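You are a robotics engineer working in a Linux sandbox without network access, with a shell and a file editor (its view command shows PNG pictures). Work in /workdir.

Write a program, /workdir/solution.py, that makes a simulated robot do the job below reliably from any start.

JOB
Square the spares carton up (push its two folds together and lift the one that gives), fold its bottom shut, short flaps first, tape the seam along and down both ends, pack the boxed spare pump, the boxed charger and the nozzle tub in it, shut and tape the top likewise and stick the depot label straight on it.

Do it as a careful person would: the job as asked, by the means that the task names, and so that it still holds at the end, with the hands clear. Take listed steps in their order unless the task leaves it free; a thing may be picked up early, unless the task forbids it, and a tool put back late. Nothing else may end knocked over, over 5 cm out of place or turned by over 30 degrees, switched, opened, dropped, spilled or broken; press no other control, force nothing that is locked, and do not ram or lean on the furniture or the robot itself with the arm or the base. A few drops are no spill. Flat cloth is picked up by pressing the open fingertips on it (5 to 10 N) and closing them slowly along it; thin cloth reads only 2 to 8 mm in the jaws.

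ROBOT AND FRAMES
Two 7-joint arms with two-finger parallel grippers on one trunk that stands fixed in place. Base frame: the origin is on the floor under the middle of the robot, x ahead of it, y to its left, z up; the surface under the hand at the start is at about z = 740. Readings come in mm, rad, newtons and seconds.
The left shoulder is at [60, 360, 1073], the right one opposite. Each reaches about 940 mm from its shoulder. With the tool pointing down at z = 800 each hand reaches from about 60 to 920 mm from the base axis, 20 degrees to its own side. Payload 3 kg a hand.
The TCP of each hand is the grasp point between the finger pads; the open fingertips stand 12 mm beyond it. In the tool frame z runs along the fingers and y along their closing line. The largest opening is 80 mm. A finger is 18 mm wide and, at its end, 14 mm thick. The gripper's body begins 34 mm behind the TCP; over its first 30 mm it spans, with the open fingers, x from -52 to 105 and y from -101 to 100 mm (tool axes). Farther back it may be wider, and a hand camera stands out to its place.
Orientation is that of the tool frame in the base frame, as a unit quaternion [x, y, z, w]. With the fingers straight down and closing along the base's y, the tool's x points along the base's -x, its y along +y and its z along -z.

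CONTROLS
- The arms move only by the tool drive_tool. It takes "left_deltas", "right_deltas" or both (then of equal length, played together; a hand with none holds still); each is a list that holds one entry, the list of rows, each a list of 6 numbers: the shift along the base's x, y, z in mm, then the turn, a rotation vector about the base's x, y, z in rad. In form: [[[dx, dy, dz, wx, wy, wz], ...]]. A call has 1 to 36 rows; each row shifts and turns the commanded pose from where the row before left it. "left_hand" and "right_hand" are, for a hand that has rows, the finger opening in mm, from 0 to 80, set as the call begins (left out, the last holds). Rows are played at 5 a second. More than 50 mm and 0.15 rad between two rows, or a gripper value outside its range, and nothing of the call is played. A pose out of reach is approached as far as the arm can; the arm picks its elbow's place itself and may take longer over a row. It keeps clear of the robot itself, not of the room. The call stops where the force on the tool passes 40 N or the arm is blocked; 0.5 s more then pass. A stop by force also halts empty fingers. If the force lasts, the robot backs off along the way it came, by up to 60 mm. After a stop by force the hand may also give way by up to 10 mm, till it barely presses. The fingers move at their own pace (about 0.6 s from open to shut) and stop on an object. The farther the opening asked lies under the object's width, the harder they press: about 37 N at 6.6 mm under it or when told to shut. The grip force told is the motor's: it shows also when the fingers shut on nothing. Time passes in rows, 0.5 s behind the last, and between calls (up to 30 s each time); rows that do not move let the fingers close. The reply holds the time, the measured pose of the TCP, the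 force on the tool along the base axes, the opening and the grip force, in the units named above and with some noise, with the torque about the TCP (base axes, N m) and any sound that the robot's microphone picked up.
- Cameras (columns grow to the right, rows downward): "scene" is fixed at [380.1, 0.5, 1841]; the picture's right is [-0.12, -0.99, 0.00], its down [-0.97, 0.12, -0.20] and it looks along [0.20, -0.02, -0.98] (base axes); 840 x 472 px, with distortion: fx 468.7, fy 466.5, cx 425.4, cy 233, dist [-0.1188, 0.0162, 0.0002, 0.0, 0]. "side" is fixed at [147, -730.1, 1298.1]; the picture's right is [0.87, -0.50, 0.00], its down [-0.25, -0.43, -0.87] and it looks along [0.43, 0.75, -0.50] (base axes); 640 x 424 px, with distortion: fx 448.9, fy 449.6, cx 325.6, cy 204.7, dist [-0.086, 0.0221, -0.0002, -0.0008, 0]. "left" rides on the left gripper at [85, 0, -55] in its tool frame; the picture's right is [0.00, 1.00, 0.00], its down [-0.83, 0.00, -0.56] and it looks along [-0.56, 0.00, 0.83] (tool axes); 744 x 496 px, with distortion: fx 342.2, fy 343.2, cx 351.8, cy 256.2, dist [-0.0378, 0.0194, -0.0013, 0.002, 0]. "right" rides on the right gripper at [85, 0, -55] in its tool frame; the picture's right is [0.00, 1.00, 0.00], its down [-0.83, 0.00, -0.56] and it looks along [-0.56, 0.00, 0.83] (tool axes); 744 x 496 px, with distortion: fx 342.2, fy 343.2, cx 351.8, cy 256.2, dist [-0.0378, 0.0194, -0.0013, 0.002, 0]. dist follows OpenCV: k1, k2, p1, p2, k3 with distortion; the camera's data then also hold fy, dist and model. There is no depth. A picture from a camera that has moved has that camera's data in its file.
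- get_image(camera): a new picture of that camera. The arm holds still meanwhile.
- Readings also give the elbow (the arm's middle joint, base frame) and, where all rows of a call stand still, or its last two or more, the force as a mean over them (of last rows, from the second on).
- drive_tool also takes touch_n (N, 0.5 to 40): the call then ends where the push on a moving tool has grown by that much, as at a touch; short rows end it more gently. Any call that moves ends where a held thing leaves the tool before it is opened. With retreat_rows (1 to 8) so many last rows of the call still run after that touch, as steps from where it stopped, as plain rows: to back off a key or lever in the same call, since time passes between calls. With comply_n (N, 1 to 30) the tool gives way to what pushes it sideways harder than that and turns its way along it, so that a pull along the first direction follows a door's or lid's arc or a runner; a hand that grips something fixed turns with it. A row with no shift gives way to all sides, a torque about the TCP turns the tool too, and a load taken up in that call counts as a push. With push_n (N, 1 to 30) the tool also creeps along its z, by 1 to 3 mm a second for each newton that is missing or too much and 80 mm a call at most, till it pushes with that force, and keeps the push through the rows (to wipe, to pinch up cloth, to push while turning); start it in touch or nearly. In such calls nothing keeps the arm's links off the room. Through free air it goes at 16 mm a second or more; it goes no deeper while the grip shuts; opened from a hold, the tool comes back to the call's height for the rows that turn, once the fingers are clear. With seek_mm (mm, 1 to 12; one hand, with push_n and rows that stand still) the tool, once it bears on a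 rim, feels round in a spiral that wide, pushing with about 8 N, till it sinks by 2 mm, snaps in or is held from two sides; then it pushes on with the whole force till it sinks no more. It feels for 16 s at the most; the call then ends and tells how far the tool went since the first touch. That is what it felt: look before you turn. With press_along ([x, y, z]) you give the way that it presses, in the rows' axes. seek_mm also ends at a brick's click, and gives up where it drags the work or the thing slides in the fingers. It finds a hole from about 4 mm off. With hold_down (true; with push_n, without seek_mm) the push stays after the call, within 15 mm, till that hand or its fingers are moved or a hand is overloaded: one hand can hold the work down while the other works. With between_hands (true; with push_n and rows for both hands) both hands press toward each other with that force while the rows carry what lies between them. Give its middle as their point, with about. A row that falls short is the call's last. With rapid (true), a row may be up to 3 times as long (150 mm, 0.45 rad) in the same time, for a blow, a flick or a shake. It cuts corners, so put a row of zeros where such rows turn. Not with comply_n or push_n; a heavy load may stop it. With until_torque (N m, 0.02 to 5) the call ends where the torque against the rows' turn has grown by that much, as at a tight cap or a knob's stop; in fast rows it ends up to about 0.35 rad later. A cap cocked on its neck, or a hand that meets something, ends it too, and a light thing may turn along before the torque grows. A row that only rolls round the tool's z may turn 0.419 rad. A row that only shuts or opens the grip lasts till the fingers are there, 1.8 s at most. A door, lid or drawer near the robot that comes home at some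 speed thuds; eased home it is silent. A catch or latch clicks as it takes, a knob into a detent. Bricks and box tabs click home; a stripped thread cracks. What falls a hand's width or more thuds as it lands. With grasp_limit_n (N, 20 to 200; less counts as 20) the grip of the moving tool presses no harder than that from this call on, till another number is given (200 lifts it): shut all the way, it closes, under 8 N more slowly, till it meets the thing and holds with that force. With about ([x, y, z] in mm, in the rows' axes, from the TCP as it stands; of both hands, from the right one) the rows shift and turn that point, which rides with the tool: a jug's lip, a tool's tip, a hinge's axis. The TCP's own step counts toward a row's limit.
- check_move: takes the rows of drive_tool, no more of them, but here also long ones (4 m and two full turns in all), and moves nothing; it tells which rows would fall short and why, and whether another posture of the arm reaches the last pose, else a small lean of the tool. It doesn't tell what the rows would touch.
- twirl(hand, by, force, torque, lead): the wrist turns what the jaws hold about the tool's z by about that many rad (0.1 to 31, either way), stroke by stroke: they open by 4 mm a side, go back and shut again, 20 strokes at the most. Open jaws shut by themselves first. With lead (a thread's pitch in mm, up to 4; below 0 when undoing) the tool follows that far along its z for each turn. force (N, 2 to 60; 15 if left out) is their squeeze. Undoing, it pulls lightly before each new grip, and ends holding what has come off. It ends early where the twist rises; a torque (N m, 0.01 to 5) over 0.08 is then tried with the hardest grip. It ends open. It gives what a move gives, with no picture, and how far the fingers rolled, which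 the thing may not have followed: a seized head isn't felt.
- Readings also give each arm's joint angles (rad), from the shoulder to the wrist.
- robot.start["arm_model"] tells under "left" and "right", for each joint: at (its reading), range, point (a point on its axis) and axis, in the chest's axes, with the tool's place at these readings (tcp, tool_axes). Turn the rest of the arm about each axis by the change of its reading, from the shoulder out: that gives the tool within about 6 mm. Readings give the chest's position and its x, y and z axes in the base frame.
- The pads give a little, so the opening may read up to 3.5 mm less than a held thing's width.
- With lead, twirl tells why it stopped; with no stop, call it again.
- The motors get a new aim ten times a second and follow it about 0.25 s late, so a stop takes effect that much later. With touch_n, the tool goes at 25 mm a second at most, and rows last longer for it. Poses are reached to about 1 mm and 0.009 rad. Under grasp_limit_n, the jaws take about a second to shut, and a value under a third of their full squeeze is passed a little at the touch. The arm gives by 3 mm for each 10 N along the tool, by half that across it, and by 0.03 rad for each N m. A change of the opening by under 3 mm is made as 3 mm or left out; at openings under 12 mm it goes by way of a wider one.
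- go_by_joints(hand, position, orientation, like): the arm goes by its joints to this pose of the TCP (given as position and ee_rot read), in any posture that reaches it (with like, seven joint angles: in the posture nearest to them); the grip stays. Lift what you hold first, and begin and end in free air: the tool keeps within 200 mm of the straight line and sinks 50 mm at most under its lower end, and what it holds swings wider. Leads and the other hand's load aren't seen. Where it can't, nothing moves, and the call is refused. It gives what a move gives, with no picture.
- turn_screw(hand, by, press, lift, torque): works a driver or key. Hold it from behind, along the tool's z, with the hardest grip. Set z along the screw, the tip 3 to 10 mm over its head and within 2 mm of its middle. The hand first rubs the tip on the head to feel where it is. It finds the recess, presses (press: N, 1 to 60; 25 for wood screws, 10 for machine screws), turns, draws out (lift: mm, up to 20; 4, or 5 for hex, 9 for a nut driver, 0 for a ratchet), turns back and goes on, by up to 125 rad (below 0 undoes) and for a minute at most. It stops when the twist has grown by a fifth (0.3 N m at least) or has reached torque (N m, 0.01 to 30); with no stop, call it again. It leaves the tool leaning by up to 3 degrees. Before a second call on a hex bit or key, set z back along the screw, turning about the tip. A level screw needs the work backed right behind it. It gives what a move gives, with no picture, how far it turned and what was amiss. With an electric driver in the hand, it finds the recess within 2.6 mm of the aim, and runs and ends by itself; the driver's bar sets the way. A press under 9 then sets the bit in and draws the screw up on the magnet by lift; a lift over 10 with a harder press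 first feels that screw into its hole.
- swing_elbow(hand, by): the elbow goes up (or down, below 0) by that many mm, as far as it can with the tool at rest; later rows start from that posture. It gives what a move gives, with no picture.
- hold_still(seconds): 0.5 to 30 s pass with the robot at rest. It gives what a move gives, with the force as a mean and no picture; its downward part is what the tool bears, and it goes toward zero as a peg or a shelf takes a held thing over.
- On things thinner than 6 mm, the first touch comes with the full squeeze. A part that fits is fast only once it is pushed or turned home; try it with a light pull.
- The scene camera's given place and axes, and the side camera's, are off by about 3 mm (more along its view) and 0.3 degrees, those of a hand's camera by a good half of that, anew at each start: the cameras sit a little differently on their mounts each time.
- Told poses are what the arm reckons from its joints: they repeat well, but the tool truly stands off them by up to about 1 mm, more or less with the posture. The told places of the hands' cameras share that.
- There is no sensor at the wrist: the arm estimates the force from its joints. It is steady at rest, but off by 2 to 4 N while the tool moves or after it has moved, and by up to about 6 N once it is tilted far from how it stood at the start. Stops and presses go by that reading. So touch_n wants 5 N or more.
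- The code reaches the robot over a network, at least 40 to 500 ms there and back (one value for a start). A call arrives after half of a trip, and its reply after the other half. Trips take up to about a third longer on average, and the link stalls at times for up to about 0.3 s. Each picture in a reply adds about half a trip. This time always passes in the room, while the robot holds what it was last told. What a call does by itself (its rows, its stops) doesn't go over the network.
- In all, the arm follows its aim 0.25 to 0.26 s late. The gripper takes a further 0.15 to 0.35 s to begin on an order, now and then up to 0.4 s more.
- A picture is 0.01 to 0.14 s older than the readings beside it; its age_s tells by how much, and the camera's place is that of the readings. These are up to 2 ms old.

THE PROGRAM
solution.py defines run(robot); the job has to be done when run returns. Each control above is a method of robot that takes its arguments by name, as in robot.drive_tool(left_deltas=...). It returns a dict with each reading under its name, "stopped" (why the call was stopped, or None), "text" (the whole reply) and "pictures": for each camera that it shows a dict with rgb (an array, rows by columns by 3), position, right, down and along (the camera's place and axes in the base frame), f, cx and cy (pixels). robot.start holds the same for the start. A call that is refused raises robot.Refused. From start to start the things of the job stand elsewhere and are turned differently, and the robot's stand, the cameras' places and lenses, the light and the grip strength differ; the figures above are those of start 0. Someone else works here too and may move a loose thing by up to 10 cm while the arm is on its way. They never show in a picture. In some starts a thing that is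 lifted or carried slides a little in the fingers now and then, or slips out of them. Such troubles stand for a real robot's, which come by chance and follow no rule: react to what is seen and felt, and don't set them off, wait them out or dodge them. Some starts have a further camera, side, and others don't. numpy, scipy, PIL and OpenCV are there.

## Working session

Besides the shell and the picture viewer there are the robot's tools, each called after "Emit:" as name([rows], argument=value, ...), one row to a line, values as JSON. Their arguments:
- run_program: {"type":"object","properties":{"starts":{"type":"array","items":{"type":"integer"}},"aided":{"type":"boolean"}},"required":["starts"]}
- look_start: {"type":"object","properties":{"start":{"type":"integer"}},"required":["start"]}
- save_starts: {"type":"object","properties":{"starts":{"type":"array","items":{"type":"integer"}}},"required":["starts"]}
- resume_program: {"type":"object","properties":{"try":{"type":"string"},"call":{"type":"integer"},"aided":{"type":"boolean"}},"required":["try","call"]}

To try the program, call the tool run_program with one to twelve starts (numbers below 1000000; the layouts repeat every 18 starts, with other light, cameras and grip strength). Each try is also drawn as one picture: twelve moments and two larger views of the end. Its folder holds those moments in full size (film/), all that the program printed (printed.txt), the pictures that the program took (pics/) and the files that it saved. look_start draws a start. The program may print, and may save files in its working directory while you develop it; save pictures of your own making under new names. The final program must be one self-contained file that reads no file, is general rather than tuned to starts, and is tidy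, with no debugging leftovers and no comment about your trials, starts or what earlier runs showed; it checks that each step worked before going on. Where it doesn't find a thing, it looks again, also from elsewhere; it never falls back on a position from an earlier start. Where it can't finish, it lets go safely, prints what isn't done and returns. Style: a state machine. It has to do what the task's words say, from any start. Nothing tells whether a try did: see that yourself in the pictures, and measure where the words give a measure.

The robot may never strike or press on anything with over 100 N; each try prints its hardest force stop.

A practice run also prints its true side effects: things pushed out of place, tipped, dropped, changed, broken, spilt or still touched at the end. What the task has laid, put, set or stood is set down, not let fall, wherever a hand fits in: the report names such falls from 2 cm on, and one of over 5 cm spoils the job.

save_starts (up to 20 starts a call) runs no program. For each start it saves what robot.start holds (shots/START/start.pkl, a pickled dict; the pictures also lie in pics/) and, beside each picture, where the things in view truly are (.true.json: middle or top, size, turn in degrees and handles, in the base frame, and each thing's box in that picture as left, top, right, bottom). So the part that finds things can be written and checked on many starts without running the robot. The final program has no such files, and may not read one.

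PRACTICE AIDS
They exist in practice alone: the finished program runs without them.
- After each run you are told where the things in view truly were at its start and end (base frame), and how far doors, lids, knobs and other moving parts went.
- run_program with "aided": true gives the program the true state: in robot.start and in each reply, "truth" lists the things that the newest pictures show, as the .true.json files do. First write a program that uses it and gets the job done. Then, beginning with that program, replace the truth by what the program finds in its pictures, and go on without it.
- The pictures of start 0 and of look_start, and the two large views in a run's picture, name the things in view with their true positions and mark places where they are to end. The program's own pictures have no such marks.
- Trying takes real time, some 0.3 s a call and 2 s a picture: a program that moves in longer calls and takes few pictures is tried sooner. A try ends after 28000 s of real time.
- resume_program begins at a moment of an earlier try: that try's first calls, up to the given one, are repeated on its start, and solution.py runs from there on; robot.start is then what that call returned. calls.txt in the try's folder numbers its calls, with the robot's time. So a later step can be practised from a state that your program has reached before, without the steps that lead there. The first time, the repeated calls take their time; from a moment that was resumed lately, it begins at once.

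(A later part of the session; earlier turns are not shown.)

```bash
cd /workdir && cat src/x_tape.py; for r in 038 043 044 045; do echo "#### $r"; sed -n '/^def joints/,$p' runs/${r}_start16/solution.py | tail -n +3; done
```

```text
def run(robot):
    x=X(robot)
    u=V(0,-1,0); v=V(1,0,0); C=V(536,-102,929)
    def P(a,b,z): return C+u*a+v*b+UP*z
    G=rz(-12); O=V(691,-466,769)
    T=ry(-17)@DOWN; h=V(-44,-15.5,-3); ro=V(141,-50.5,0); ex=gunballs(T,h)
    p=O+G@h
    S={'left':-1,'right':1}; g=17
    def end(h,a,b,z,e=-9): return at(P(S[h]*a,b,z),framex(-S[h]*u*cs(g)-UP*sn(g),UP),(e,0,12))
    def W(t,z,a):
        G=gun(-u,a); return (P(t,0,z)+G@(h-ro),G@T)
    def rep(t):
        print(x.n,t,'F',x.force('right'),'w',x.last['right_gripper_width'],'L',x.force('left'),'e',x.pos('right')-x.cmd['right'][0],clear(x,ex),snd(x),[(t['centre'],t['yaw'],t['tilt']) for n,t in x.T.items() if n=='spares carton'],[t['now'] for n,t in x.T.items() if n[14:] in ('front bottom flap','back bottom flap') and n in x.fresh])
#### 038
def run(robot):
    x=X(robot)
    u=V(0,-1,0); v=V(1,0,0); C=V(536,-102,929)
    def P(a,b,z): return C+u*a+v*b+UP*z
    G=rz(-12); O=V(691,-466,769)
    T=ry(-17)@DOWN; h=V(-44,-15.5,-3); ro=V(141,-50.5,0); ex=gunballs(T,h)
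    p=O+G@h
    S={'left':-1,'right':1}; g=17
    def end(h,a,b,z,e=-9): return at(P(S[h]*a,b,z),framex(-S[h]*u*cs(g)-UP*sn(g),UP),(e,0,12))
    def W(t,z,a):
        G=gun(-u,a); return (P(t,0,z)+G@(h-ro),G@T)
    def rep(t):
        print(x.n,t,'F',x.force('right'),'w',x.last['right_gripper_width'],'L',x.force('left'),'e',x.pos('right')-x.cmd['right'][0],clear(x,ex),snd(x),[(t['centre'],t['yaw'],t['tilt']) for n,t in x.T.items() if n=='spares carton'],[t['now'] for n,t in x.T.items() if n[14:] in ('front bottom flap','back bottom flap') and n in x.fresh])
    RL=framex(-UP,-u)
    x.cmd['right']=W(-112,7,115); x.cmd['left']=(P(50,0,2),RL)
    x.go(left=(P(50,0,-2),RL))
    x.go(right=W(-128,8,115),step=4); rep('edge')
    x.go(right=[W(-142,8,115),W(-144,-16,118),W(-138,-16,118)],step=6); rep('round')
    def tt(a=118): return round(float(-(x.pos('right')-W(0,-8,a)[0])@u),1)
    x.go(right=[(None,None)]*6,push_n=8,press_along=list(u)); rep(('push',tt()))
    for k in range(3):
        x.by(right=-UP*15,step=3,push_n=8,press_along=list(u)); rep(('down',tt())); print(x.pos('right')-W(0,0,118)[0])
    still(x,1); rep(('still',tt())); t=tt()
    print(x.T['red tape gun'])
    for a in (128,135,140):
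        x.go(right=W(-t-1,-60,a),ang=0.05); rep(a)
    x.go(right=W(-195,-60,125),step=10); rep(t); x.cmd['right']=(x.pos('right'),x.rot('right'))
    x.go(left=[(P(50,20,170),RL),(V(600,50,1230),RL),(V(580,350,1230),RL)],step=20); rep('back')
    x.go(right=[W(-195,40,130),W(-100,100,165)],step=20,ang=0.06)
    x.go(left=(V(600,250,1010),framex(unit(V(-0.2,-1,-0.1)),UP)),ang=0.06); x.pic('left')
    x.go(right=W(180,100,160),step=20,ang=0.06)
    joints(x,'right',(p+UP*300,G@T),[0,0.17,-0.19,2.25,0.06,0.43,0]); jn(x)
    x.go(right=(p+UP*30,G@T),step=25); x.go(right=(p,G@T),step=6); x.grip('right',50); x.by(right=UP*200)
#### 043
def run(robot):
    x=X(robot); x.pic('side')
    u=V(0,-1,0); w=V(1,0,0)
    def hands(C,roll,half):
        c=UP*cs(roll)+w*sn(roll); g=14*cs(roll); e=9*np.sign(g); o={}
        for h,s in (('left',1),('right',-1)):
            o[h]=at(C-s*u*half+c*e,framex(s*u*cs(g)-c*sn(g),c),(e,0,12))
        return o
    def seq(L): return {h:[o[h] for o in L] for h in H}
    def low(): return [sorted({b[0]:round(b[1][2]-b[2]-740) for b in sorted(balls(h,x.last[h+'_joint angles'],40),key=lambda b:-b[1][2]+b[2])}.items(),key=lambda a:a[1])[:4] for h in H]
    A=V(538,-102,740+111); B=V(538,-102,740+78); M=V(538,-102,740+185)
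    x.go(**hands(V(538,-102,1050),0,220),ang=0.08,left_hand=60,right_hand=60)
    x.go(**seq([hands(V(538,-102,1000),r,200) for r in range(0,-181,-15)]),ang=0.1); jn(x)
    x.go(**hands(A+UP*60,-180,160),ang=0.08); x.go(**hands(A,-180,135),step=20); x.st('near'); jn(x); print(low())
    x.go(**hands(A,-180,116),step=4); x.st('squeeze'); x.ang()
    x.go(**hands(M,-180,116),step=15); x.st('lift'); x.ang()
    for r in range(-180,0,45):
        if not x.go(**seq([hands(M,r+k,116) for k in np.linspace(0,45,13)[1:]]),ang=0.08): return
        x.st(r+45); jn(x); x.ang()
        if r==-135: x.pic('side'); print(low())
    if abs(x.T['spares carton']['tilt']-90)>12: return
    x.go(**hands(B+UP*2,0,116),step=10); x.st('down'); x.ang(); print(low())
    x.go(**hands(B+UP*2,0,130),step=3); x.go(**seq([hands(B+UP*2,0,140),hands(B+UP*80,0,170)]),step=15); x.st('open'); x.ang()
    x.go(**hands(V(538,-102,1100),0,260),ang=0.08); x.pic('side','scene','left','right'); parts(x)
#### 044
def run(robot):
    x=X(robot); x.pic('side','scene')
    x.go(right=(V(500,-450,1150),DOWN),left=(V(560,200,1100),DOWN),ang=0.08); x.pic('scene')
    h='left'
    def rep(t,n):
        a=x.T[n]; c=x.T['spares carton inside']
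        print(x.n,t,x.pos(h),x.force(h),x.last[h+'_gripper_width'],'|',a['centre'],a['yaw'],a.get('tilt'),n in x.fresh,'|',c['top'],c['yaw'],snd(x))
    for n,Hh,W,s,th,uu in (('boxed spare pump',46,52,1,10,24),('boxed charger',38,48,-1,6,20),('nozzle tub',38,49,0,0,0)):
        t=x.T[n]; print(t); yaw=(t['yaw']+90)%180-90
        if t['size'][0]<t['size'][1]: yaw=t['yaw']%180-90
        if s==0: yaw=-20
        R=rz(yaw)@ry(8)@DOWN; p=V(*t['centre'][:2],740+Hh-6)
        x.go(left=[(V(*p[:2],1020),R),(p+UP*60,R)],left_hand=75,ang=0.08); x.go(left=(p,R),step=15)
        x.grip(h,0,grasp_limit_n=20); rep('grip',n)
        x.go(left=(V(*p[:2],1010),R),step=25); still(x); rep('up',n)
        c=x.T['spares carton inside']; C=V(*c['top'][:2],740); Z=rz(c['yaw']+90); u=Z@V(0,-1,0); v=Z@V(1,0,0)
        def P(a,z,th=0): return (C+u*a+v*17+UP*z,rot(v,-th)@Z@ry(8)@DOWN)
        x.go(left=P(0,270),ang=0.08); x.pic('left'); z0=4.5+Hh-6+W/2*sn(th)
        x.go(left=P(0,z0+25),step=15); rep('in',n)
        x.go(left=P(s*uu,z0+12,s*th),step=6,ang=0.05); rep('side',n)
        x.go(left=P(s*uu,z0-1,s*th),step=3,touch_n=6); rep('down',n)
        x.grip(h,W+14); rep('open',n)
        x.go(left=P(s*(uu-6),Hh+32,s*th),step=8); rep('rise',n)
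        if s:
            x.go(left=P(-s*16,Hh+32),left_hand=0,step=8,ang=0.05); x.pic('left')
            x.go(left=P(-s*21,Hh-4,-s*6),step=6,ang=0.04); rep('beside',n)
            x.go(left=P(s*10,Hh-4),step=5,ang=0.04); rep('pushed',n)
            x.grip(h,30); x.grip(h,55); x.grip(h,78); rep('spread',n)
        x.go(left=[P(0,80),P(0,270)],step=15); x.pic('left'); rep('out',n)
    x.go(left=(V(560,200,1100),DOWN)); x.pic('scene'); x.ang()
#### 045
def run(robot):
    x=X(robot); x.pic('side','scene')
    t=x.T['depot label']; print(t); print(x.T['label feeder'])
    L=V(*t['centre']); d=V(cs(t['yaw']+90),sn(t['yaw']+90),0); s=np.cross(UP,d)
    def rep(k): t=x.T['depot label']; print(x.n,k,x.pos('left'),x.force('left'),x.last['left_gripper_width'],{a:b for a,b in t.items() if a!='name'},'depot label' in x.fresh,x.T['label feeder']['centre'],snd(x))
    x.go(left=(L-d*40+UP*90,rz(t['yaw']+90)@ry(10)@DOWN),left_hand=80,ang=0.08); x.pic('left')
    b=40; z=d*cs(b)-UP*sn(b); R=framex(z,s)
    E=L-d*57
    x.go(left=[(E-d*60+UP*150,R)],left_hand=50,ang=0.08); jn(x)
    x.go(left=[(E-d*40+UP*0,R)],step=15); x.pic('left'); rep('before')
    x.go(left=(E+d*6,R),step=8); x.pic('left'); rep('at')
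    x.grip('left',25); x.pic('left'); rep(25)
    x.grip('left',12); x.pic('left'); rep(12)
    x.grip('left',0); x.pic('left'); rep(0)
    for k in range(3):
        x.by(left=UP*20-d*5,step=5); x.pic('left'); rep('lift')
    x.by(left=UP*120,step=15); x.pic('left','side'); rep('up')
```

View /workdir/start0/pics/000_scene.png

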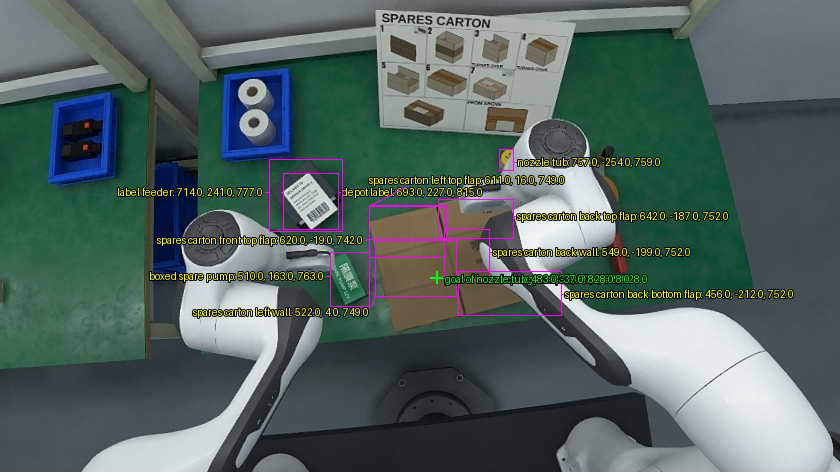

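View /workdir/start0/pics/000_side.png

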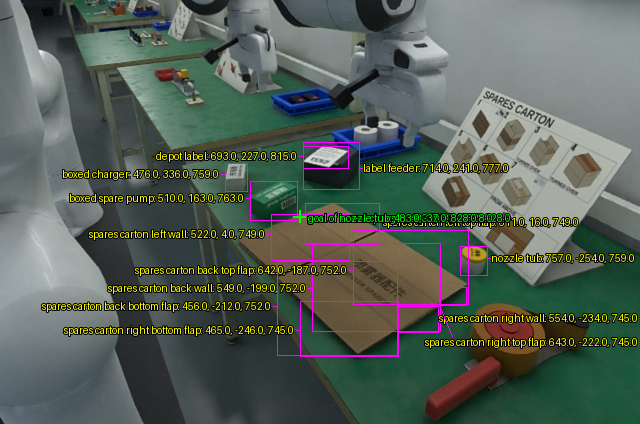

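```bash
cd /workdir && for r in 024 025 033 034 035 036 037; do echo "#### $r"; sed -n '/^def run/,$p' runs/${r}_start16/solution.py | grep -vxFf src/x_tape.py; cut -c1-170 runs/${r}_start16/log.txt 2>/dev/null | head -24; done
```

```text
#### 024
    u=V(0,-1,0); v=V(1,0,0); C=V(535,-191,929)
        print(x.n,t,'F',x.force('right'),'w',x.last['right_gripper_width'],'L',x.force('left'),'e',x.pos('right')-x.cmd['right'][0],clear(x,ex),snd(x)); x.ang()
    x.go(left=end('left',100,0,110),right=(p+UP*200,G@T),right_hand=50,ang=0.08); jn(x)
    x.go(left=[end('left',100,0,70),end('left',100,0,60)],step=30,ang=0.08)
    x.go(right=(p+UP*60,G@T),step=30); jn(x)
    x.go(right=(p,G@T),step=15); x.st('at'); jn(x)
    x.go(right=(p,G@T),step=15); x.st('at')
    x.grip('right',0); x.grip('right',0)
    x.go(left=end('left',100,0,-6),right=(p+UP*250,None),step=15); x.st('held'); x.pic('side','scene'); x.ang()
    joints(x,'right',W(260,-20,160),[0.0,0,0,2.6,-2.1,0.8,-1.0]); rep('w0'); jn(x); print(x.T['red tape gun'])
    x.go(right=W(160,-50,160),ang=0.06); rep('w1'); jn(x); x.pic('side'); print(x.T['red tape gun'])
    for t in (140,135,130,125):
        x.go(right=W(t,-50,160),step=3); rep(t)
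    still(x,2); rep('still')
    for z in (-40,-25,-10):
        x.go(right=W(125,z,160),step=5); rep(z)
    x.pic('side')
    x.go(right=[W(121+6*cs(a),6*sn(a),160) for a in (0,30,60,90)],step=3); rep('edge')
    x.go(right=W(80,7,160),step=6); rep(80); x.pic('side')
    x.go(right=W(0,7,170),step=10); rep(0); jn(x); x.pic('side','left')
   q [0.03, 0.24, 0.58, 2.1, 1.66, 0.84, 0.84] [-0.05, 0.17, -0.13, 2.25, 0.05, 0.43, -0.02]
   q [0.01, 0.36, 0.61, 2.1, 1.69, 0.81, 0.73] [-0.1, 0.48, -0.07, 2.24, 0.14, 0.13, -0.09]
  STOP 4 stopped in row 4 (right hand): the arm was blocked (forearm on something outside); the commanded pose is now the measured one
[4] at L [ 534.3  -83.7 1001.7] [2.1 0.7 1.2] 80.0 R [ 644.6 -472.   778.3] [-1.4  0.9 -0.2] 49.7
   q [0.01, 0.36, 0.61, 2.1, 1.69, 0.81, 0.73] [-0.13, 0.6, -0.04, 2.2, 0.15, 0.04, -0.1]
  STOP 5 stopped in row 1 (right hand): the arm was blocked (forearm on something outside); the commanded pose is now the measured one
[5] at L [ 534.2  -83.5 1001.7] [1.7 0.8 0.9] 80.0 R [ 650.1 -475.   779.1] [-2.9  1.8 -0.9] 49.7
[8] held L [535.  -85.1 940.8] [ 1.6  0.7 15.5] 80.0 R [ 644.7 -471.2 1016. ] [-0.3  0.9 -8.1] 22.0
      bbf=89 btf=1 bw=90 fbf=90 ftf=0 lbf=89 ltf=1 lw=89 rbf=89 ([447, -190, 876], -91.0, 90)
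11 w0 F [-3.9  1.  -4.2] w 22.0 L [ 2.6  0.5 14.8] e [-0.1 -0.1 -0. ] 257 cam-slab ['hardest press of base, trunk or arm so far: 43 N']
      bbf=90 btf=1 bw=90 fbf=90 ftf=0 lbf=89 ltf=1 lw=89 rbf=89 ([447, -190, 876], -91.0, 90)
   q [0.03, 0.5, 0.59, 2.07, 1.72, 0.8, 0.59] [0.62, -0.58, -0.81, 2.63, -2.86, 0.39, -1.02]
{'name': 'red tape gun', 'centre': [555.0, -450.0, 1066.0], 'size': [307.0, 125.0, 58.0], 'yaw': -69.0, 'tilt': 97, 'foot_top_z': [898.0, 1234.0], 'handles': [[543.0, -40
12 w1 F [-2.3  0.  -6.9] w 22.0 L [ 2.4  0.1 14.6] e [-0.8 -0.1 -0.5] 156 cam-slab ['hardest press of base, trunk or arm so far: 43 N']
      bbf=90 bw=90 fbf=90 ftf=0 lbf=89 ltf=1 lw=89 rbf=89 rw=89 ([447, -190, 876], -91.0, 90)
   q [0.03, 0.5, 0.59, 2.07, 1.72, 0.8, 0.59] [0.71, -0.48, -0.64, 2.72, -2.61, 0.61, -1.02]
{'name': 'red tape gun', 'centre': [554.0, -349.0, 1036.0], 'size': [307.0, 125.0, 58.0], 'yaw': -69.0, 'tilt': 97, 'foot_top_z': [868.0, 1204.0], 'handles': [[542.0, -30
14 140 F [-3.  -1.8 -4.2] w 22.0 L [ 2.5  0.2 14.6] e [-0.4 -0.6  0.2] 137 cam-slab ['hardest press of base, trunk or arm so far: 43 N']
      bbf=90 bw=90 fbf=90 ftf=0 lbf=89 ltf=1 lw=89 rbf=89 rw=89 ([447, -190, 876], -91.0, 90)
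15 135 F [-4.5 -5.7 -3. ] w 22.0 L [ 2.4  0.4 14.7] e [ 0.3 -1.3  0.3] 133 cam-slab ['hardest press of base, trunk or arm so far: 43 N']
      bbf=90 bw=90 fbf=90 ftf=0 lbf=89 ltf=1 lw=89 rbf=89 rw=89 ([447, -190, 877], -91.0, 90)
16 130 F [-2.5 -7.3 -3.6] w 22.4 L [ 2.4  0.4 14.9] e [ 0.3 -2.   0.5] 128 cam-slab ['hardest press of base, trunk or arm so far: 43 N']
      bbf=90 bw=90 fbf=90 ftf=0 lbf=89 ltf=1 lw=89 rbf=89 rw=89 ([447, -189, 877], -91.0, 90)
17 125 F [-2.6 -7.1 -2.9] w 22.9 L [ 2.4  0.5 14.9] e [ 0.6 -2.5  0.3] 124 cam-slab ['hardest press of base, trunk or arm so far: 43 N']
#### 025
    u=V(0,-1,0); v=V(1,0,0); C=V(535,-191,929)
        print(x.n,t,'F',x.force('right'),'w',x.last['right_gripper_width'],'L',x.force('left'),'e',x.pos('right')-x.cmd['right'][0],clear(x,ex),snd(x)); x.ang()
    x.go(left=end('left',100,0,110),right=(p+UP*200,G@T),right_hand=50,ang=0.08); jn(x)
    x.go(left=[end('left',100,0,70),end('left',100,0,-6)],step=15,ang=0.08)
    C[1]+=50
    x.go(left=end('left',100,0,-6),step=8); x.pic('side','scene'); x.ang()
    x.go(right=(p+UP*60,G@T),step=30); jn(x)
    x.go(right=(p,G@T),step=15); x.st('at'); jn(x)
    x.grip('right',0); x.grip('right',0)
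    x.go(right=(p+UP*250,None),step=15); x.st('held'); x.ang()
    joints(x,'right',W(260,-20,160),[0.0,0,0,2.6,-2.1,0.8,-1.0]); rep('w0'); jn(x); print(x.T['red tape gun'])
    x.go(right=W(160,-50,160),ang=0.06); rep('w1'); jn(x); x.pic('side'); print(x.T['red tape gun'])
    for t in (140,135,130,125):
        x.go(right=W(t,-50,160),step=3); rep(t)
    still(x,2); rep('still')
    for z in (-40,-25,-10):
        x.go(right=W(125,z,160),step=5); rep(z)
    x.pic('side')
    x.go(right=[W(121+6*cs(a),6*sn(a),160) for a in (0,30,60,90)],step=3); rep('edge')
    x.go(right=W(80,7,160),step=6); rep(80); x.pic('side')
    x.go(right=W(0,7,170),step=10); rep(0); jn(x); x.pic('side','left')
   q [0.03, 0.25, 0.58, 2.1, 1.66, 0.85, 0.85] [-0.05, 0.17, -0.14, 2.25, 0.04, 0.43, -0.02]
      bbf=48 bw=90 fbf=50 ftf=1 lbf=87 ltf=1 lw=89 rbf=87 rw=89 ([449, -198, 876], -90.0, 90)
   q [-0.05, 0.44, 0.56, 2.16, 1.68, 0.88, 0.58] [-0.11, 0.48, -0.06, 2.24, 0.14, 0.12, -0.09]
  STOP 7 stopped in row 4 (right hand): the arm was blocked (forearm on something outside); the commanded pose is now the measured one
[7] at L [534.  -34.  935.9] [ 1.8  0.9 -0.6] 80.0 R [ 644.8 -472.5  778.6] [-1.9 -0.3  0.5] 49.7
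   q [-0.05, 0.44, 0.56, 2.16, 1.68, 0.88, 0.58] [-0.14, 0.6, -0.03, 2.2, 0.15, 0.04, -0.1]
[10] held L [534.1 -34.2 935.7] [1.3 1.2 0.1] 80.0 R [ 644.4 -472.8 1015.1] [-2.7 -0.1 -7.6] 22.0
      bbf=48 btf=1 bw=90 fbf=50 ftf=1 lbf=87 ltf=1 lw=89 rbf=87 ([445, -192, 876], -91.0, 90)
11 w0 F [-3.7 -0.9 -4.1] w 22.0 L [1.6 0.7 0.6] e [-0.2  0.3 -0.6] 256 cam-slab []
      bbf=47 btf=0 bw=90 fbf=50 lbf=87 ltf=1 lw=90 rbf=87 rw=90 ([435, -184, 876], -94.0, 90)
   q [-0.05, 0.44, 0.56, 2.16, 1.68, 0.88, 0.58] [0.45, -0.5, -0.51, 2.66, -2.75, 0.42, -0.92]
{'name': 'red tape gun', 'centre': [554.0, -402.0, 1060.0], 'size': [307.0, 125.0, 58.0], 'yaw': -70.0, 'tilt': 97, 'foot_top_z': [892.0, 1227.0], 'handles': [[543.0, -35
12 w1 F [-4.4 -7.1 -4.6] w 22.0 L [1.4 5.7 1.8] e [ 0.  -1.9 -0.1] 160 cam-slab []
      bbf=55 btf=1 bw=89 fbf=50 lbf=87 ltf=1 lw=90 rbf=87 rw=90 ([442, -163, 878], -90.0, 90)
   q [-0.05, 0.44, 0.56, 2.16, 1.68, 0.88, 0.58] [0.55, -0.38, -0.33, 2.7, -2.46, 0.62, -0.98]
{'name': 'red tape gun', 'centre': [554.0, -305.0, 1031.0], 'size': [307.0, 125.0, 58.0], 'yaw': -72.0, 'tilt': 96, 'foot_top_z': [863.0, 1198.0], 'handles': [[544.0, -25
14 140 F [ -5.  -10.6  -3.3] w 25.2 L [0.8 9.4 1.8] e [ 0.6 -2.2 -0.2] 142 cam-slab []
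      bbf=57 btf=1 bw=88 fbf=50 lbf=88 ltf=1 lw=91 rbf=88 rw=91 ([440, -161, 880], -91.0, 90)
15 135 F [ -3.4 -10.2  -3.3] w 25.7 L [0.7 9.7 1.6] e [ 0.  -2.4 -0.4] 138 cam-slab []
      bbf=59 btf=3 bw=87 fbf=50 lbf=89 ltf=1 lw=92 rbf=88 rw=92 ([440, -162, 879], -92.0, 90)
16 130 F [ -4.1 -10.2  -2.3] w 26.7 L [0.5 9.8 1.3] e [ 1.  -2.8  0.1] 133 cam-slab []
      bbf=59 btf=3 bw=87 fbf=50 lbf=89 ltf=1 lw=92 rbf=88 rw=92 ([440, -161, 880], -92.0, 90)
17 125 F [-4.3 -9.8 -3.3] w 27.6 L [0.3 9.2 0.4] e [ 0.3 -2.6  0.2] 129 cam-slab []
      bbf=61 btf=3 bw=87 fbf=50 lbf=89 ltf=1 lw=92 rbf=88 rw=92 ([440, -161, 879], -92.0, 90)
#### 033
    A=185
    x.cmd['right']=W(145,30,A)
    x.go(right=W(175,-50,A),left=end('left',100,0,80),step=15)
    g=50
    x.go(left=end('left',10,0,80),step=15,ang=0.08)
    x.go(left=end('left',10,0,-10),step=10); rep('hold')
    for t in (128,122,116,110):
        x.go(right=[W(140,-50,A),W(t,-50,A)],step=5); still(x,0.5); rep((t,'low'))
        x.go(right=W(t,-15,A),step=5); rep((t,'high')); x.pic('side')
        x.go(right=W(140,-15,A),step=10)
    x.go(right=W(145,30,A),step=10); rep('up'); x.pic('side')
  OFF 1 left 5.5 0.01 [0.028, 0.18, 0.384, 2.248, 1.62, 1.028, 0.77]
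  OFF 2 left 5.6 0.01 [0.333, 0.255, 0.382, 2.032, 0.848, 0.576, 1.602]
3 hold F [-3.6  2.1 -6.7] w 22.0 L [-0.2 -1.4 30.1] e [-0.8  0.3  0.5] 87 fore-roller [] [([451.0, -101.0, 876.0], -90.0, 90)] [90.3, 90.3]
5 (128, 'low') F [-3.4 -2.9 -7.5] w 22.1 L [ 0.1 -0.7 30.5] e [-0.3 -1.   0.5] 45 fore-roller [] [([451.0, -101.0, 876.0], -90.0, 90)] [90.3, 90.3]
6 (128, 'high') F [-4.2 -1.6 -8.3] w 22.1 L [ 0.1 -0.5 30.6] e [-0.7 -0.7  0.6] 43 fore-roller [] [([451.0, -101.0, 876.0], -90.0, 90)] [90.3, 90.3]
10 (122, 'low') F [-5.4 -3.5 -7.3] w 22.6 L [ 0.1 -0.8 30.6] e [-0.5 -0.7  0.5] 39 fore-roller [] [([451.0, -101.0, 876.0], -90.0, 90)] [90.3, 90.3]
11 (122, 'high') F [-3.5 -3.  -9.7] w 22.6 L [ 0.5 -0.5 30.1] e [-0.3 -0.6 -0.4] 38 fore-roller [] [([451.0, -101.0, 876.0], -90.0, 90)] [90.3, 90.3]
15 (116, 'low') F [-4.3 -6.  -5.7] w 23.1 L [ 0.1 -0.7 30.4] e [-0.4 -1.3  0.6] 34 fore-roller [] [([451.0, -101.0, 876.0], -90.0, 90)] [90.3, 90.3]
16 (116, 'high') F [-4.9 -4.4 -8.3] w 23.1 L [ 0.3 -0.6 30.3] e [-0.5 -1.  -0.1] 32 fore-roller ['heard: rip'] [([451.0, -101.0, 876.0], -90.0, 90)] [90.3, 90.3]
20 (110, 'low') F [-2.9 -4.  -6.8] w 23.7 L [ 0.1 -0.4 30.3] e [ 0.2 -1.7 -0.1] 29 fore-roller [] [([451.0, -101.0, 876.0], -90.0, 90)] [90.3, 90.3]
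21 (110, 'high') F [-2.2 -1.2 -8.2] w 23.8 L [ 0.  -0.4 30.7] e [-0.5 -1.1 -0.3] 27 fore-roller ['heard: rip'] [([451.0, -101.0, 876.0], -90.0, 90)] [90.3, 90.3]
24 up F [-3.8  2.7 -6.7] w 22.0 L [ 0.6 -0.8 29.7] e [-0.1 -0.4  0.3] 70 fore-roller [] [([451.0, -101.0, 876.0], -90.0, 90)] [90.3, 90.3]
#### 034
    x.cmd['right']=W(-118,7,130)
    RL=framex(-UP,-u)
    x.go(left=(V(680,330,1200),None),ang=0.06); rep('away')
    x.go(right=W(-112,7,115),left=(V(620,250,1200),RL),step=20,ang=0.06); rep('lean'); jn(x)
    x.go(left=(V(600,50,1200),RL),step=20); rep('over1'); jn(x)
    x.go(left=(P(50,20,200),RL),step=20); rep('over2'); jn(x)
    x.go(left=(P(50,0,30),RL),step=20); rep('over3'); jn(x)
    x.go(left=(P(50,0,2),RL),step=4); rep('press'); jn(x); x.pic('side')
    for a in (0,30,60,90):
        x.go(right=W(-122-11*sn(a),11*cs(a)-2,115),step=3); rep(('edge',a))
    for t,z in ((133,-10),(133,-20),(131,-30),(129,-40),(126,-50),(123,-60)):
        x.go(right=W(-t,z,115),step=5); still(x); rep((t,z))
    x.pic('side'); print(x.T['red tape gun'])
    for a in (125,135,145):
        x.go(right=W(-130,-60,a),ang=0.05); rep(a)
    for t in (145,160,175,190,205):
        x.go(right=W(-t,-60,135),step=10); rep(t)
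    x.go(left=[(P(50,20,200),RL),(V(600,50,1250),RL),(V(620,300,1250),RL)],step=20); rep('back')
    x.go(right=W(-150,100,165),step=20,ang=0.06)
    x.go(left=(V(650,250,1010),framex(unit(V(-0.35,-1,-0.1)),UP)),ang=0.06); x.pic('left')
1 away F [-2.1  1.5 -1.5] w 22.1 L [ 1.7 -0.1 -0.7] e [-0.2  0.5  0.6] 143 elbow-wrist [] [([450.0, -101.0, 876.0], -90.0, 90)] [90.3, 90.3]
  OFF 3 left 83.5 2.33 [-0.318, 1.014, 0.384, 0.456, 0.78, 2.419, 1.03]
  OFF 3 right 35.7 0.19 [0.696, 0.429, 0.421, 1.834, -1.714, 1.377, -1.904]
3 lean F [-3.   0.3 -0.9] w 22.1 L [ 2.6  1.2 -0.6] e [  0.1 -20.9  29. ] 95 elbow-wrist [] [([450.0, -101.0, 876.0], -90.0, 90)] [90.3, 90.3]
   q [-0.32, 1.01, 0.38, 0.46, 0.78, 2.42, 1.03] [0.7, 0.43, 0.42, 1.83, -1.71, 1.38, -1.9]
  OFF 4 left 82.5 2.33 [-0.138, 0.672, 0.387, 1.058, 0.824, 1.995, 0.965]
4 over1 F [-5.4  0.5 -3.1] w 22.1 L [ 2.6  1.1 -0.3] e [  0.1 -20.8  28.8] 81 slab-handle [] [([450.0, -101.0, 876.0], -90.0, 90)] [90.3, 90.2]
   q [-0.14, 0.67, 0.39, 1.06, 0.82, 2.0, 0.96] [0.7, 0.43, 0.42, 1.84, -1.72, 1.38, -1.9]
  OFF 5 left 81.9 2.33 [0.131, 0.717, 0.445, 1.19, 0.841, 1.611, 0.986]
5 over2 F [-4.6  0.  -2.3] w 22.1 L [ 3.3  1.4 -0.8] e [  0.1 -20.9  28.8] 34 slab-roll [] [([450.0, -101.0, 876.0], -90.0, 90)] [90.2, 90.2]
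   q [0.13, 0.72, 0.44, 1.19, 0.84, 1.61, 0.99] [0.7, 0.43, 0.42, 1.84, -1.72, 1.38, -1.9]
  OFF 6 left 82.4 2.33 [0.147, 0.831, 0.414, 1.401, 0.824, 1.417, 0.73]
6 over3 F [-4.7  1.1 -0.5] w 22.0 L [2.7 0.4 1.2] e [ -0.1 -21.   29. ] -5 slab-roller [] [([449.0, -101.0, 876.0], -90.0, 90)] [90.2, 90.3]
   q [0.15, 0.83, 0.41, 1.4, 0.82, 1.42, 0.73] [0.7, 0.43, 0.42, 1.83, -1.71, 1.38, -1.91]
7 press F [-3.7  0.2 -1.4] w 22.0 L [ 3.5 -0.9 31.1] e [ -0.4 -20.9  29. ] -9 slab-roller [] [([447.0, -101.0, 876.0], -90.0, 90)] [90.3, 90.3]
   q [0.25, 0.83, 0.27, 1.37, 0.91, 1.48, 0.72] [0.7, 0.43, 0.42, 1.83, -1.71, 1.38, -1.9]
9 ('edge', 0) F [-5.4 -1.2 -6.8] w 22.0 L [ 2.5  1.  29.9] e [ -0.6 -21.   27.7] -1 slab-roller [] [([447.0, -101.0, 876.0], -90.0, 90)] [90.3, 90.3]
10 ('edge', 30) F [-3.3 -1.  -7.3] w 22.0 L [ 2.6  0.7 29.7] e [ -0.4 -21.2  28.5] 1 slab-roller [] [([447.0, -101.0, 876.0], -90.0, 90)] [90.3, 90.3]
11 ('edge', 60) F [-3.  -1.1 -5.6] w 22.0 L [ 2.7  0.6 29.6] e [ -0.3 -21.3  28.3] 5 slab-roller [] [([447.0, -101.0, 876.0], -90.0, 90)] [90.3, 90.3]
12 ('edge', 90) F [-4.2  1.2 -4.7] w 22.0 L [ 2.4  0.6 29.8] e [ -0.2 -21.   27.9] 10 slab-roller [] [([447.0, -101.0, 876.0], -90.0, 90)] [90.3, 90.3]
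14 (133, -10) F [-4.6  4.5 -0.9] w 22.0 L [ 2.7  0.7 29.6] e [ -0.7 -19.9  29.5] 16 slab-roller [] [([447.0, -101.0, 876.0], -90.0, 90)] [90.3, 90.3]
16 (133, -20) F [-2.  10.1  8.8] w 22.0 L [ 2.3  0.4 29.4] e [ -3.1 -16.7  35.6] 17 slab-roller [] [([446.0, -101.0, 876.0], -90.0, 90)] [90.3, 90.3]
18 (131, -30) F [-3.2 15.4 13.9] w 22.8 L [ 2.1  0.3 29.4] e [ -3.7 -14.7  37.2] 20 fore-roll [] [([446.0, -101.0, 876.0], -90.0, 90)] [90.3, 90.3]
20 (129, -40) F [-3.3 13.6  9.7] w 23.7 L [ 1.8  0.4 29.5] e [ -2.8 -15.2  36.2] 16 slab-roll [] [([446.0, -101.0, 876.0], -90.0, 90)] [90.3, 90.2]
#### 035
    x.cmd['right']=W(-118,7,130)
    RL=framex(-UP,-u)
    x.go(left=(V(660,330,1200),None),ang=0.06)
    r=robot.check_move(left_deltas=[[[40,0,0,0,0,0]]*6]); print({k:v for k,v in r.items() if not k.startswith(('left','right','chest'))})
    r=robot.check_move(left_deltas=[[[-40,0,0,0,0,0]]*2]); print({k:v for k,v in r.items() if not k.startswith(('left','right','chest'))})
    x.go(left=(V(900,330,1200),None),ang=0.06); print({k:v for k,v in x.last.items() if not k.startswith(('left','right','chest','text','truth'))})
    x.go(left=(V(520,330,1200),None),ang=0.06); rep('away')
    x.go(left=(V(580,330,1200),RL),step=20,ang=0.08); rep('away')
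    x.go(right=W(-112,7,115),step=20,ang=0.06); rep('lean'); jn(x)
    x.go(left=(V(600,50,1180),RL),step=20); rep('over1'); jn(x)
    x.go(left=(P(50,20,170),RL),step=20); rep('over2'); jn(x)
    x.go(left=(P(50,0,30),RL),step=20); rep('over3'); jn(x)
    x.go(left=(P(50,0,2),RL),step=4); rep('press'); jn(x); x.pic('side')
    for a in (0,30,60,90):
        x.go(right=W(-122-11*sn(a),11*cs(a)-2,115),step=3); rep(('edge',a))
    for t,z in ((133,-10),(133,-20),(131,-30),(129,-40),(126,-50),(123,-60)):
        x.go(right=W(-t,z,115),step=5); still(x); rep((t,z))
    x.pic('side'); print(x.T['red tape gun'])
    for a in (125,135,145):
        x.go(right=W(-130,-60,a),ang=0.05); rep(a)
    for t in (145,160,175,190):
        x.go(right=W(-t,-60,135),step=10); rep(t)
    x.go(left=[(P(50,20,170),RL),(V(600,50,1230),RL),(V(580,350,1230),RL)],step=20); rep('back')
    x.go(right=W(-100,100,165),step=20,ang=0.06)
    x.go(left=(V(600,300,1010),framex(unit(V(-0.2,-1,-0.1)),UP)),ang=0.06); x.pic('left')
{'stopped': None, 'text': 'left hand would fall short: row 2, 3, 4, 5, 6 (row 2: the arm is stretched; short by 23.0 mm and 0.0 rad; no clear posture reaches the last pos
{'stopped': None, 'text': 'every row is in reach', 'every row is in reach': '', 'truth': [{'name': 'spares carton', 'centre': [450.0, -101.0, 876.0], 'size': [240.0, 101.
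  OFF 2 left 183.0 0.0 [-0.328, 1.077, 0.267, 0.405, 1.026, 2.258, 1.452] []
{'stopped': None, 'time': 444.3, 'stops so far': '1, the hardest at 46 N', 'pictures': {}}
3 away F [-2.   0.6 -1.2] w 22.1 L [ 2.9  0.8 -1.5] e [0.  0.6 0.4] 89 finger-handle [] [([450.0, -101.0, 876.0], -90.0, 90)] [90.3, 90.3]
4 away F [-3.4  0.3 -3.5] w 22.1 L [ 0.   0.5 -1.6] e [-0.1  0.6  0.5] 99 finger-cam [] [([450.0, -101.0, 876.0], -90.0, 90)] [90.2, 90.2]
5 lean F [-2.4  0.  -1.8] w 22.0 L [-0.2  0.2 -1.4] e [-0.1 -0.1  0.6] 103 finger-cam [] [([450.0, -101.0, 876.0], -90.0, 90)] [90.2, 90.2]
   q [-0.38, -0.14, 0.41, 1.89, 0.05, 1.38, -1.56] [0.76, 0.55, 0.4, 1.74, -1.75, 1.47, -2.07]
6 over1 F [-1.9  0.4 -2. ] w 22.0 L [ 0.3 -0.7  0.2] e [-0.2  0.   0.2] 76 finger-roll [] [([450.0, -101.0, 876.0], -90.0, 90)] [90.2, 90.2]
   q [-0.09, 0.25, 0.71, 1.53, -0.17, 1.43, -0.95] [0.76, 0.55, 0.39, 1.74, -1.75, 1.48, -2.06]
7 over2 F [-2.6  0.8 -2.2] w 22.0 L [0.7 0.2 0.7] e [-0.3  0.1  0.1] 77 elbow-fore [] [([450.0, -101.0, 876.0], -90.0, 90)] [90.2, 90.2]
   q [0.35, 0.63, 0.68, 1.23, -0.39, 1.42, -0.58] [0.76, 0.55, 0.39, 1.74, -1.76, 1.48, -2.07]
8 over3 F [-3.6  1.6 -2.1] w 22.0 L [-0.8 -0.1  0.7] e [-0.2  0.   0.3] 65 cam-roll [] [([450.0, -101.0, 876.0], -90.0, 90)] [90.2, 90.2]
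   q [0.31, 0.68, 0.66, 1.53, -0.46, 1.09, -0.5] [0.76, 0.55, 0.39, 1.74, -1.76, 1.48, -2.06]
9 press F [-3.3  1.6 -2.6] w 22.0 L [-1.2  4.4 18.4] e [-0.3  0.2  0.3] 55 fore-roll [] [([450.0, -101.0, 876.0], -90.0, 90)] [90.2, 90.2]
   q [0.31, 0.7, 0.65, 1.54, -0.47, 1.06, -0.5] [0.76, 0.55, 0.39, 1.74, -1.76, 1.47, -2.06]
11 ('edge', 0) F [-2.4 -1.5 -7.7] w 22.0 L [-1.1  4.3 18.5] e [-0.8  0.8  0.1] 57 elbow-fore [] [([450.0, -101.0, 876.0], -90.0, 90)] [90.2, 90.2]
12 ('edge', 30) F [-3.6 -1.1 -7.1] w 22.0 L [-1.2  4.3 18.6] e [-0.9  0.9 -0.8] 55 elbow-fore [] [([450.0, -101.0, 876.0], -90.0, 90)] [90.2, 90.2]
13 ('edge', 60) F [-3.7 -0.1 -6. ] w 22.0 L [-0.8  4.5 18.3] e [-0.2  0.4 -0.3] 56 elbow-fore [] [([450.0, -101.0, 876.0], -90.0, 90)] [90.2, 90.2]
14 ('edge', 90) F [-3.7  3.   0.3] w 22.0 L [-0.6  4.2 18.2] e [-0.7  2.   2. ] 57 elbow-fore [] [([450.0, -101.0, 876.0], -90.0, 90)] [90.2, 90.2]
16 (133, -10) F [-3.   7.5  3.4] w 22.5 L [-0.6  3.4 18. ] e [-1.9  3.9  4.2] 61 elbow-fore [] [([450.0, -101.0, 876.0], -90.0, 90)] [90.2, 90.2]
18 (133, -20) F [-3.7 13.4  9. ] w 23.7 L [-0.5  2.9 17.8] e [-2.6  6.7  6.6] 66 elbow-fore [] [([450.0, -102.0, 876.0], -90.0, 90)] [90.2, 90.2]
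20 (131, -30) F [-4.2 19.5  9.3] w 24.7 L [-0.8  2.3 17.6] e [-4.2  9.2  7.1] 73 elbow-fore [] [([450.0, -102.0, 876.0], -90.0, 90)] [90.2, 90.2]
22 (129, -40) F [-4.7 18.1  7.8] w 26.0 L [-0.4  1.5 17.4] e [-4.3  9.3  6.7] 81 elbow-fore [] [([450.0, -102.0, 876.0], -90.0, 90)] [90.2, 90.3]
#### 036
    RL=framex(-UP,-u)
    x.cmd['right']=W(-112,7,115); x.cmd['left']=(P(50,0,2),RL)
    x.go(left=(P(50,0,-2),RL))
    x.go(right=W(-128,8,115),step=4); rep('edge')
    x.go(right=[W(-142,8,115),W(-144,-8,115)],step=6); rep('round')
    x.go(right=W(-125,-8,115),step=2,touch_n=6); still(x); rep('touch')
    t=-(x.pos('right')-W(0,-8,115)[0])@u; print(t)
    for z in (-20,-35,-50,-60):
        x.go(right=W(-t,z,115),step=5); still(x); rep((t,z))
    print(x.T['red tape gun'])
    for a in (125,135,140):
        x.go(right=W(-t,-60,a),ang=0.05); rep(a)
    for t in (150,165,180,195):
        x.go(right=W(-t,-60,130),step=10); rep(t)
    x.go(left=[(P(50,20,170),RL),(V(600,50,1230),RL),(V(580,350,1230),RL)],step=20); rep('back')
    x.go(right=[W(-195,40,130),W(-100,100,165)],step=20,ang=0.06)
    x.go(left=(V(600,250,1010),framex(unit(V(-0.2,-1,-0.1)),UP)),ang=0.06); x.pic('left')
2 edge F [-4.6 -0.5 -5.9] w 22.0 L [-1.4  6.4 25.7] e [-0.5  1.2 -1. ] 54 elbow-fore [] [([451.0, -101.0, 876.0], -90.0, 90)] [90.2, 90.2]
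3 round F [-2.9 -1.  -2.3] w 22.0 L [-1.4  6.  25.8] e [-0.6  0.9 -0.5] 58 elbow-fore [] [([451.0, -101.0, 876.0], -90.0, 90)] [90.2, 90.2]
  STOP 4 stopped in row 8 (right hand): the force on the tool changed by as much as was asked; the commanded pose now lies on the row's line, as far along as t
5 touch F [-2.7  0.3 -5.3] w 22.4 L [ 0.1 -0.2  0.7] e [ 0.   0.3 -0.4] 63 elbow-fore [] [([451.0, -102.0, 876.0], -90.0, 90)] [90.2, 90.2]
134.8246985591442
7 (np.float64(134.8246985591442), -20) F [-4.8 -0.5 -6.1] w 22.0 L [-0.6 -1.2  0.5] e [ 0.2 -0.2 -0.1] 72 elbow-fore [] [([451.0, -106.0, 876.0], -90.0, 90)] [90.2, 90.2]
9 (np.float64(134.8246985591442), -35) F [-2.7 -0.4 -6.5] w 22.0 L [-0.5 -0.9  0.5] e [ 0.3 -0.3 -0.1] 83 elbow-fore [] [([451.0, -106.0, 876.0], -90.0, 90)] [90.2, 90.2]
11 (np.float64(134.8246985591442), -50) F [-3.1 -1.8 -5.7] w 22.0 L [ 0.4 -0.3  0.3] e [0.1 0.1 0.1] 80 elbow-fore [] [([451.0, -106.0, 876.0], -90.0, 90)] [90.2, 90.2]
13 (np.float64(134.8246985591442), -60) F [-3.2  0.1 -4.6] w 22.0 L [ 0.4 -0.4  0.4] e [ 0.1 -0.6 -0.1] 81 elbow-fore [] [([451.0, -106.0, 876.0], -90.0, 90)] [90.2, 90.2
{'name': 'red tape gun', 'centre': [537.0, 136.0, 976.0], 'size': [307.0, 125.0, 58.0], 'yaw': -91.0, 'tilt': 90, 'foot_top_z': [855.0, 1098.0], 'handles': [[538.0, 228.0
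14 125 F [-3.6  1.8 -6.6] w 22.0 L [ 0.1 -0.6  0.3] e [ 0.2  0.2 -0.3] 71 cam-roll [] [([451.0, -106.0, 876.0], -90.0, 90)] [90.2, 90.2]
15 135 F [-2.2 -1.4 -7.5] w 22.1 L [ 0.  -0.6  0.7] e [-0.2  0.  -0.6] 49 cam-roll [] [([451.0, -106.0, 876.0], -90.0, 90)] [90.2, 90.2]
16 140 F [-2.8  1.7 -6.2] w 22.1 L [0.4 0.  0.8] e [ 0.4  0.6 -0.8] 39 cam-roll ['heard: snap'] [([451.0, -106.0, 876.0], -90.0, 90)] [90.2, 90.2]
17 150 F [-4.6 -1.5 -6.8] w 22.1 L [ 0.5 -0.9  0.1] e [ 0.1 -0.8 -0.9] 75 cam-roll [] [([451.0, -107.0, 876.0], -90.0, 90)] [90.2, 90.2]
18 165 F [-4.7 -1.3 -6.5] w 22.1 L [ 0.5 -0.9  0.2] e [-0.4 -0.4 -0.2] 72 elbow-fore [] [([451.0, -107.0, 876.0], -90.0, 90)] [90.2, 90.2]
19 180 F [-4.2 -2.8 -7.9] w 22.1 L [ 0.5 -0.9  0.3] e [ 0.  -0.4 -0.1] 65 elbow-fore [] [([451.0, -107.0, 876.0], -90.0, 90)] [90.2, 90.2]
20 195 F [-3.6 -0.7 -7.2] w 22.1 L [ 0.4 -1.1  0.3] e [-0.2 -0.5 -0.7] 59 elbow-fore [] [([451.0, -107.0, 876.0], -90.0, 90)] [90.2, 90.2]
  OFF 22 left 13.9 0.01 [-0.347, -0.133, 0.339, 1.768, 0.045, 1.496, -1.592] []
22 back F [-3. -1. -7.] w 22.1 L [ 0.3 -0.5 -0.8] e [ 0.2 -0.2 -0.2] 144 finger-cam [] [([451.0, -107.0, 876.0], -90.0, 90)] [90.2, 90.2]
  OFF 25 left 13.6 0.01 [-0.372, 0.429, 0.211, 1.951, 1.168, 1.698, 0.738] []
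#### 037
    RL=framex(-UP,-u)
    x.cmd['right']=W(-112,7,115); x.cmd['left']=(P(50,0,2),RL)
    x.go(left=(P(50,0,-2),RL))
    x.go(right=W(-128,8,115),step=4); rep('edge')
    x.go(right=[W(-142,8,115),W(-144,-8,115)],step=6); rep('round')
    x.go(right=W(-125,-8,115),step=2,touch_n=6); still(x); rep('touch')
    t=-(x.pos('right')-W(0,-8,115)[0])@u; print(t)
    x.go(left=(P(50,0,-2),RL)); rep('press'); t=round(float(t)-1,1)
    for z in (-20,-35,-50,-60):
        x.go(right=W(-t,z,115),step=5); still(x); rep((t,z))
    print(x.T['red tape gun'])
    for a in (125,135,140):
        x.go(right=W(-t-1,-60,a),ang=0.05); rep(a)
    x.go(right=W(-195,-60,125),step=10); rep(t)
    x.go(left=[(P(50,20,170),RL),(V(600,50,1230),RL),(V(580,350,1230),RL)],step=20); rep('back')
    x.go(right=[W(-195,40,130),W(-100,100,165)],step=20,ang=0.06)
    x.go(left=(V(600,250,1010),framex(unit(V(-0.2,-1,-0.1)),UP)),ang=0.06); x.pic('left')
    x.go(right=W(180,100,160),step=20,ang=0.06)
    joints(x,'right',(p+UP*300,G@T),[0,0.17,-0.19,2.25,0.06,0.43,0]); jn(x)
    x.go(right=(p+UP*30,G@T),step=25); x.go(right=(p,G@T),step=6); x.grip('right',50); x.by(right=UP*200); x.pic('side','scene'); print(x.T['red tape gun']); parts(x)
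2 edge F [-4.8 -0.2 -5.9] w 22.0 L [-1.3  6.3 25.7] e [-0.5  1.2 -1. ] 54 elbow-fore [] [([451.0, -101.0, 876.0], -90.0, 90)] [90.2, 90.2]
3 round F [-1.9 -0.8 -2.7] w 22.0 L [-1.4  5.6 25.6] e [-0.9  0.8 -0.3] 59 elbow-fore [] [([451.0, -101.0, 876.0], -90.0, 90)] [90.2, 90.2]
  STOP 4 stopped in row 8 (right hand): the force on the tool changed by as much as was asked; the commanded pose now lies on the row's line, as far along as the tool got
5 touch F [-2.5  1.4 -5.6] w 22.4 L [-0.6 -1.   0. ] e [-0.2  0.5 -0.7] 62 elbow-fore [] [([451.0, -102.0, 876.0], -90.0, 90)] [90.2, 90.2]
134.8246985591442
6 press F [-2.   0.  -6.2] w 22.4 L [-1.8  5.7 26. ] e [-0.4  0.5 -0.7] 63 elbow-fore [] [([452.0, -102.0, 876.0], -90.0, 90)] [90.2, 90.2]
8 (133.8, -20) F [-2.4  9.3  4. ] w 22.0 L [-2.1  5.1 25.7] e [-1.2  5.   5. ] 66 elbow-fore [] [([451.0, -102.0, 876.0], -90.0, 90)] [90.2, 90.2]
10 (133.8, -35) F [-4.1  1.8 -7.2] w 22.4 L [-1.6  5.  25.5] e [ 1.   0.2 -0.2] 81 elbow-fore [] [([452.0, -102.0, 876.0], -90.0, 90)] [90.2, 90.2]
12 (133.8, -50) F [-3.5  3.5 -5.1] w 22.4 L [-1.6  4.7 25.4] e [ 1.1  0.2 -0.2] 83 elbow-fore [] [([452.0, -102.0, 876.0], -90.0, 90)] [90.3, 90.2]
14 (133.8, -60) F [-0.9  1.7 -5.3] w 22.4 L [-1.7  4.9 25.4] e [ 0.6  0.  -0.1] 84 elbow-fore [] [([452.0, -102.0, 876.0], -90.0, 90)] [90.3, 90.2]
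{'name': 'red tape gun', 'centre': [538.0, 137.0, 975.0], 'size': [307.0, 125.0, 58.0], 'yaw': -90.0, 'tilt': 90, 'foot_top_z': [850.0, 1100.0], 'handles': [[538.0, 228.0
15 125 F [-1.9 -0.7 -8.3] w 22.4 L [-1.5  5.2 25.4] e [ 0.3  0.3 -0.4] 71 cam-roll [] [([452.0, -102.0, 876.0], -90.0, 90)] [90.3, 90.2]
16 135 F [-3.2  3.1 -6.5] w 22.5 L [-1.6  5.4 25.7] e [ 1.3 -0.3 -0.7] 49 cam-roll [] [([452.0, -102.0, 876.0], -90.0, 90)] [90.3, 90.3]
17 140 F [-4.5  4.1 -6.7] w 22.5 L [-1.8  5.  25.5] e [ 1.   0.3 -0.7] 38 cam-roll ['heard: snap'] [([452.0, -102.0, 876.0], -90.0, 90)] [90.3, 90.3]
18 133.8 F [-4.1 -2.8 -7. ] w 22.5 L [-1.5  4.3 25.3] e [ 1.2 -0.5 -1.1] 67 elbow-fore [] [([452.0, -102.0, 876.0], -90.0, 90)] [90.3, 90.3]
20 back F [-3.6 -2.8 -6.5] w 22.5 L [ 1.1 -1.  -0.8] e [ 1.3 -0.4 -1.1] 143 finger-cam [] [([451.0, -102.0, 876.0], -90.0, 90)] [90.3, 90.3]
   q [-0.38, 0.45, 0.22, 1.95, 1.16, 1.68, 0.72] [0.09, 0.02, -0.27, 2.15, -0.01, 0.68, 0.03]
{'name': 'red tape gun', 'centre': [693.0, -465.0, 769.0], 'size': [307.0, 125.0, 58.0], 'yaw': -12.0, 'tilt': 0, 'foot_top_z': [740.0, 798.0], 'handles': [[597.0, -463.0
       [451.0, -102.0, 876.0] -90.0 90 None
      back bottom flap [582.0, -103.0, 927.0] [625.0, -104.0, 927.0] [-0.01, -1.0, 0.0] 90.3
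      front bottom flap [494.0, -103.0, 927.0] [451.0, -102.0, 927.0] [0.01, 1.0, 0.0] 90.3
      inside [538.0, -103.0, 921.0] -90.0 None None
      left bottom flap [538.0, -24.0, 923.0] [539.0, 19.0, 923.0] [1.0, -0.01, 0.0] 90.0
      left top flap [539.0, 18.0, 787.0] [539.0, 19.0, 830.0] [-1.0, 0.01, 0.0] 1.3
```

```bash
cd /workdir && cat tmp/map.py && python3 tmp/map.py && ls tmp
```

```text
import sys; sys.path.insert(0,'/workdir')
from dev import *
ims=[]
s=0.36
def px(p): return (int((480-p[1])*s),int((1020-p[0])*s))
for k in range(18):
    T=survey(k)[1]; im=np.full((int(680*s),int(1300*s),3),255,np.uint8)
    for x in (400,500,600,700,800,900): cv2.line(im,px((x,480)),px((x,-820)),(225,225,225))
    for y in range(-800,500,100): cv2.line(im,px((1000,y)),px((300,y)),(225,225,225) if y else (150,150,150))
    def rect(t,x0,x1,y0,y1,col):
        a=np.radians(t['yaw']); u=np.array([np.cos(a),np.sin(a)]); w=np.array([-u[1],u[0]]); c=np.array(t['centre'][:2])
        cv2.fillPoly(im,[np.array([px(c+u*i+w*j) for i,j in((x0,y0),(x1,y0),(x1,y1),(x0,y1))])],col)
    for n,t in T.items():
        if n=='spares carton': rect(t,-120,290,-135,135,(120,170,200)); rect(t,-120,290,-50,50,(90,140,180))
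        elif 'gun' in n: rect(t,-154,-24,-26,-4,(0,0,220)); rect(t,-20,88,-46,64,(0,140,220)); rect(t,88,153,-62,-20,(80,80,80))
        elif 'carton' not in n and 'label'!=n[-5:]:
            a,b=t['size'][:2]; rect(t,-a/2,a/2,-b/2,b/2,{'boxed spare pump':(0,160,0),'boxed charger':(200,160,160),'nozzle tub':(0,220,220)}.get(n,(0,0,0)))
    cv2.putText(im,str(k),(5,18),0,0.6,(0,0,255)); cv2.rectangle(im,(0,0),im.shape[1::-1],(0,0,0)); ims.append(im)
cv2.imwrite('tmp/a.png',np.vstack([np.hstack(ims[i:i+3]) for i in range(0,18,3)]))
a.png
b.png
c.png
k1.py
k2.py
k3.py
k4.py
log.txt
m0.png
m1.png
map.py
```

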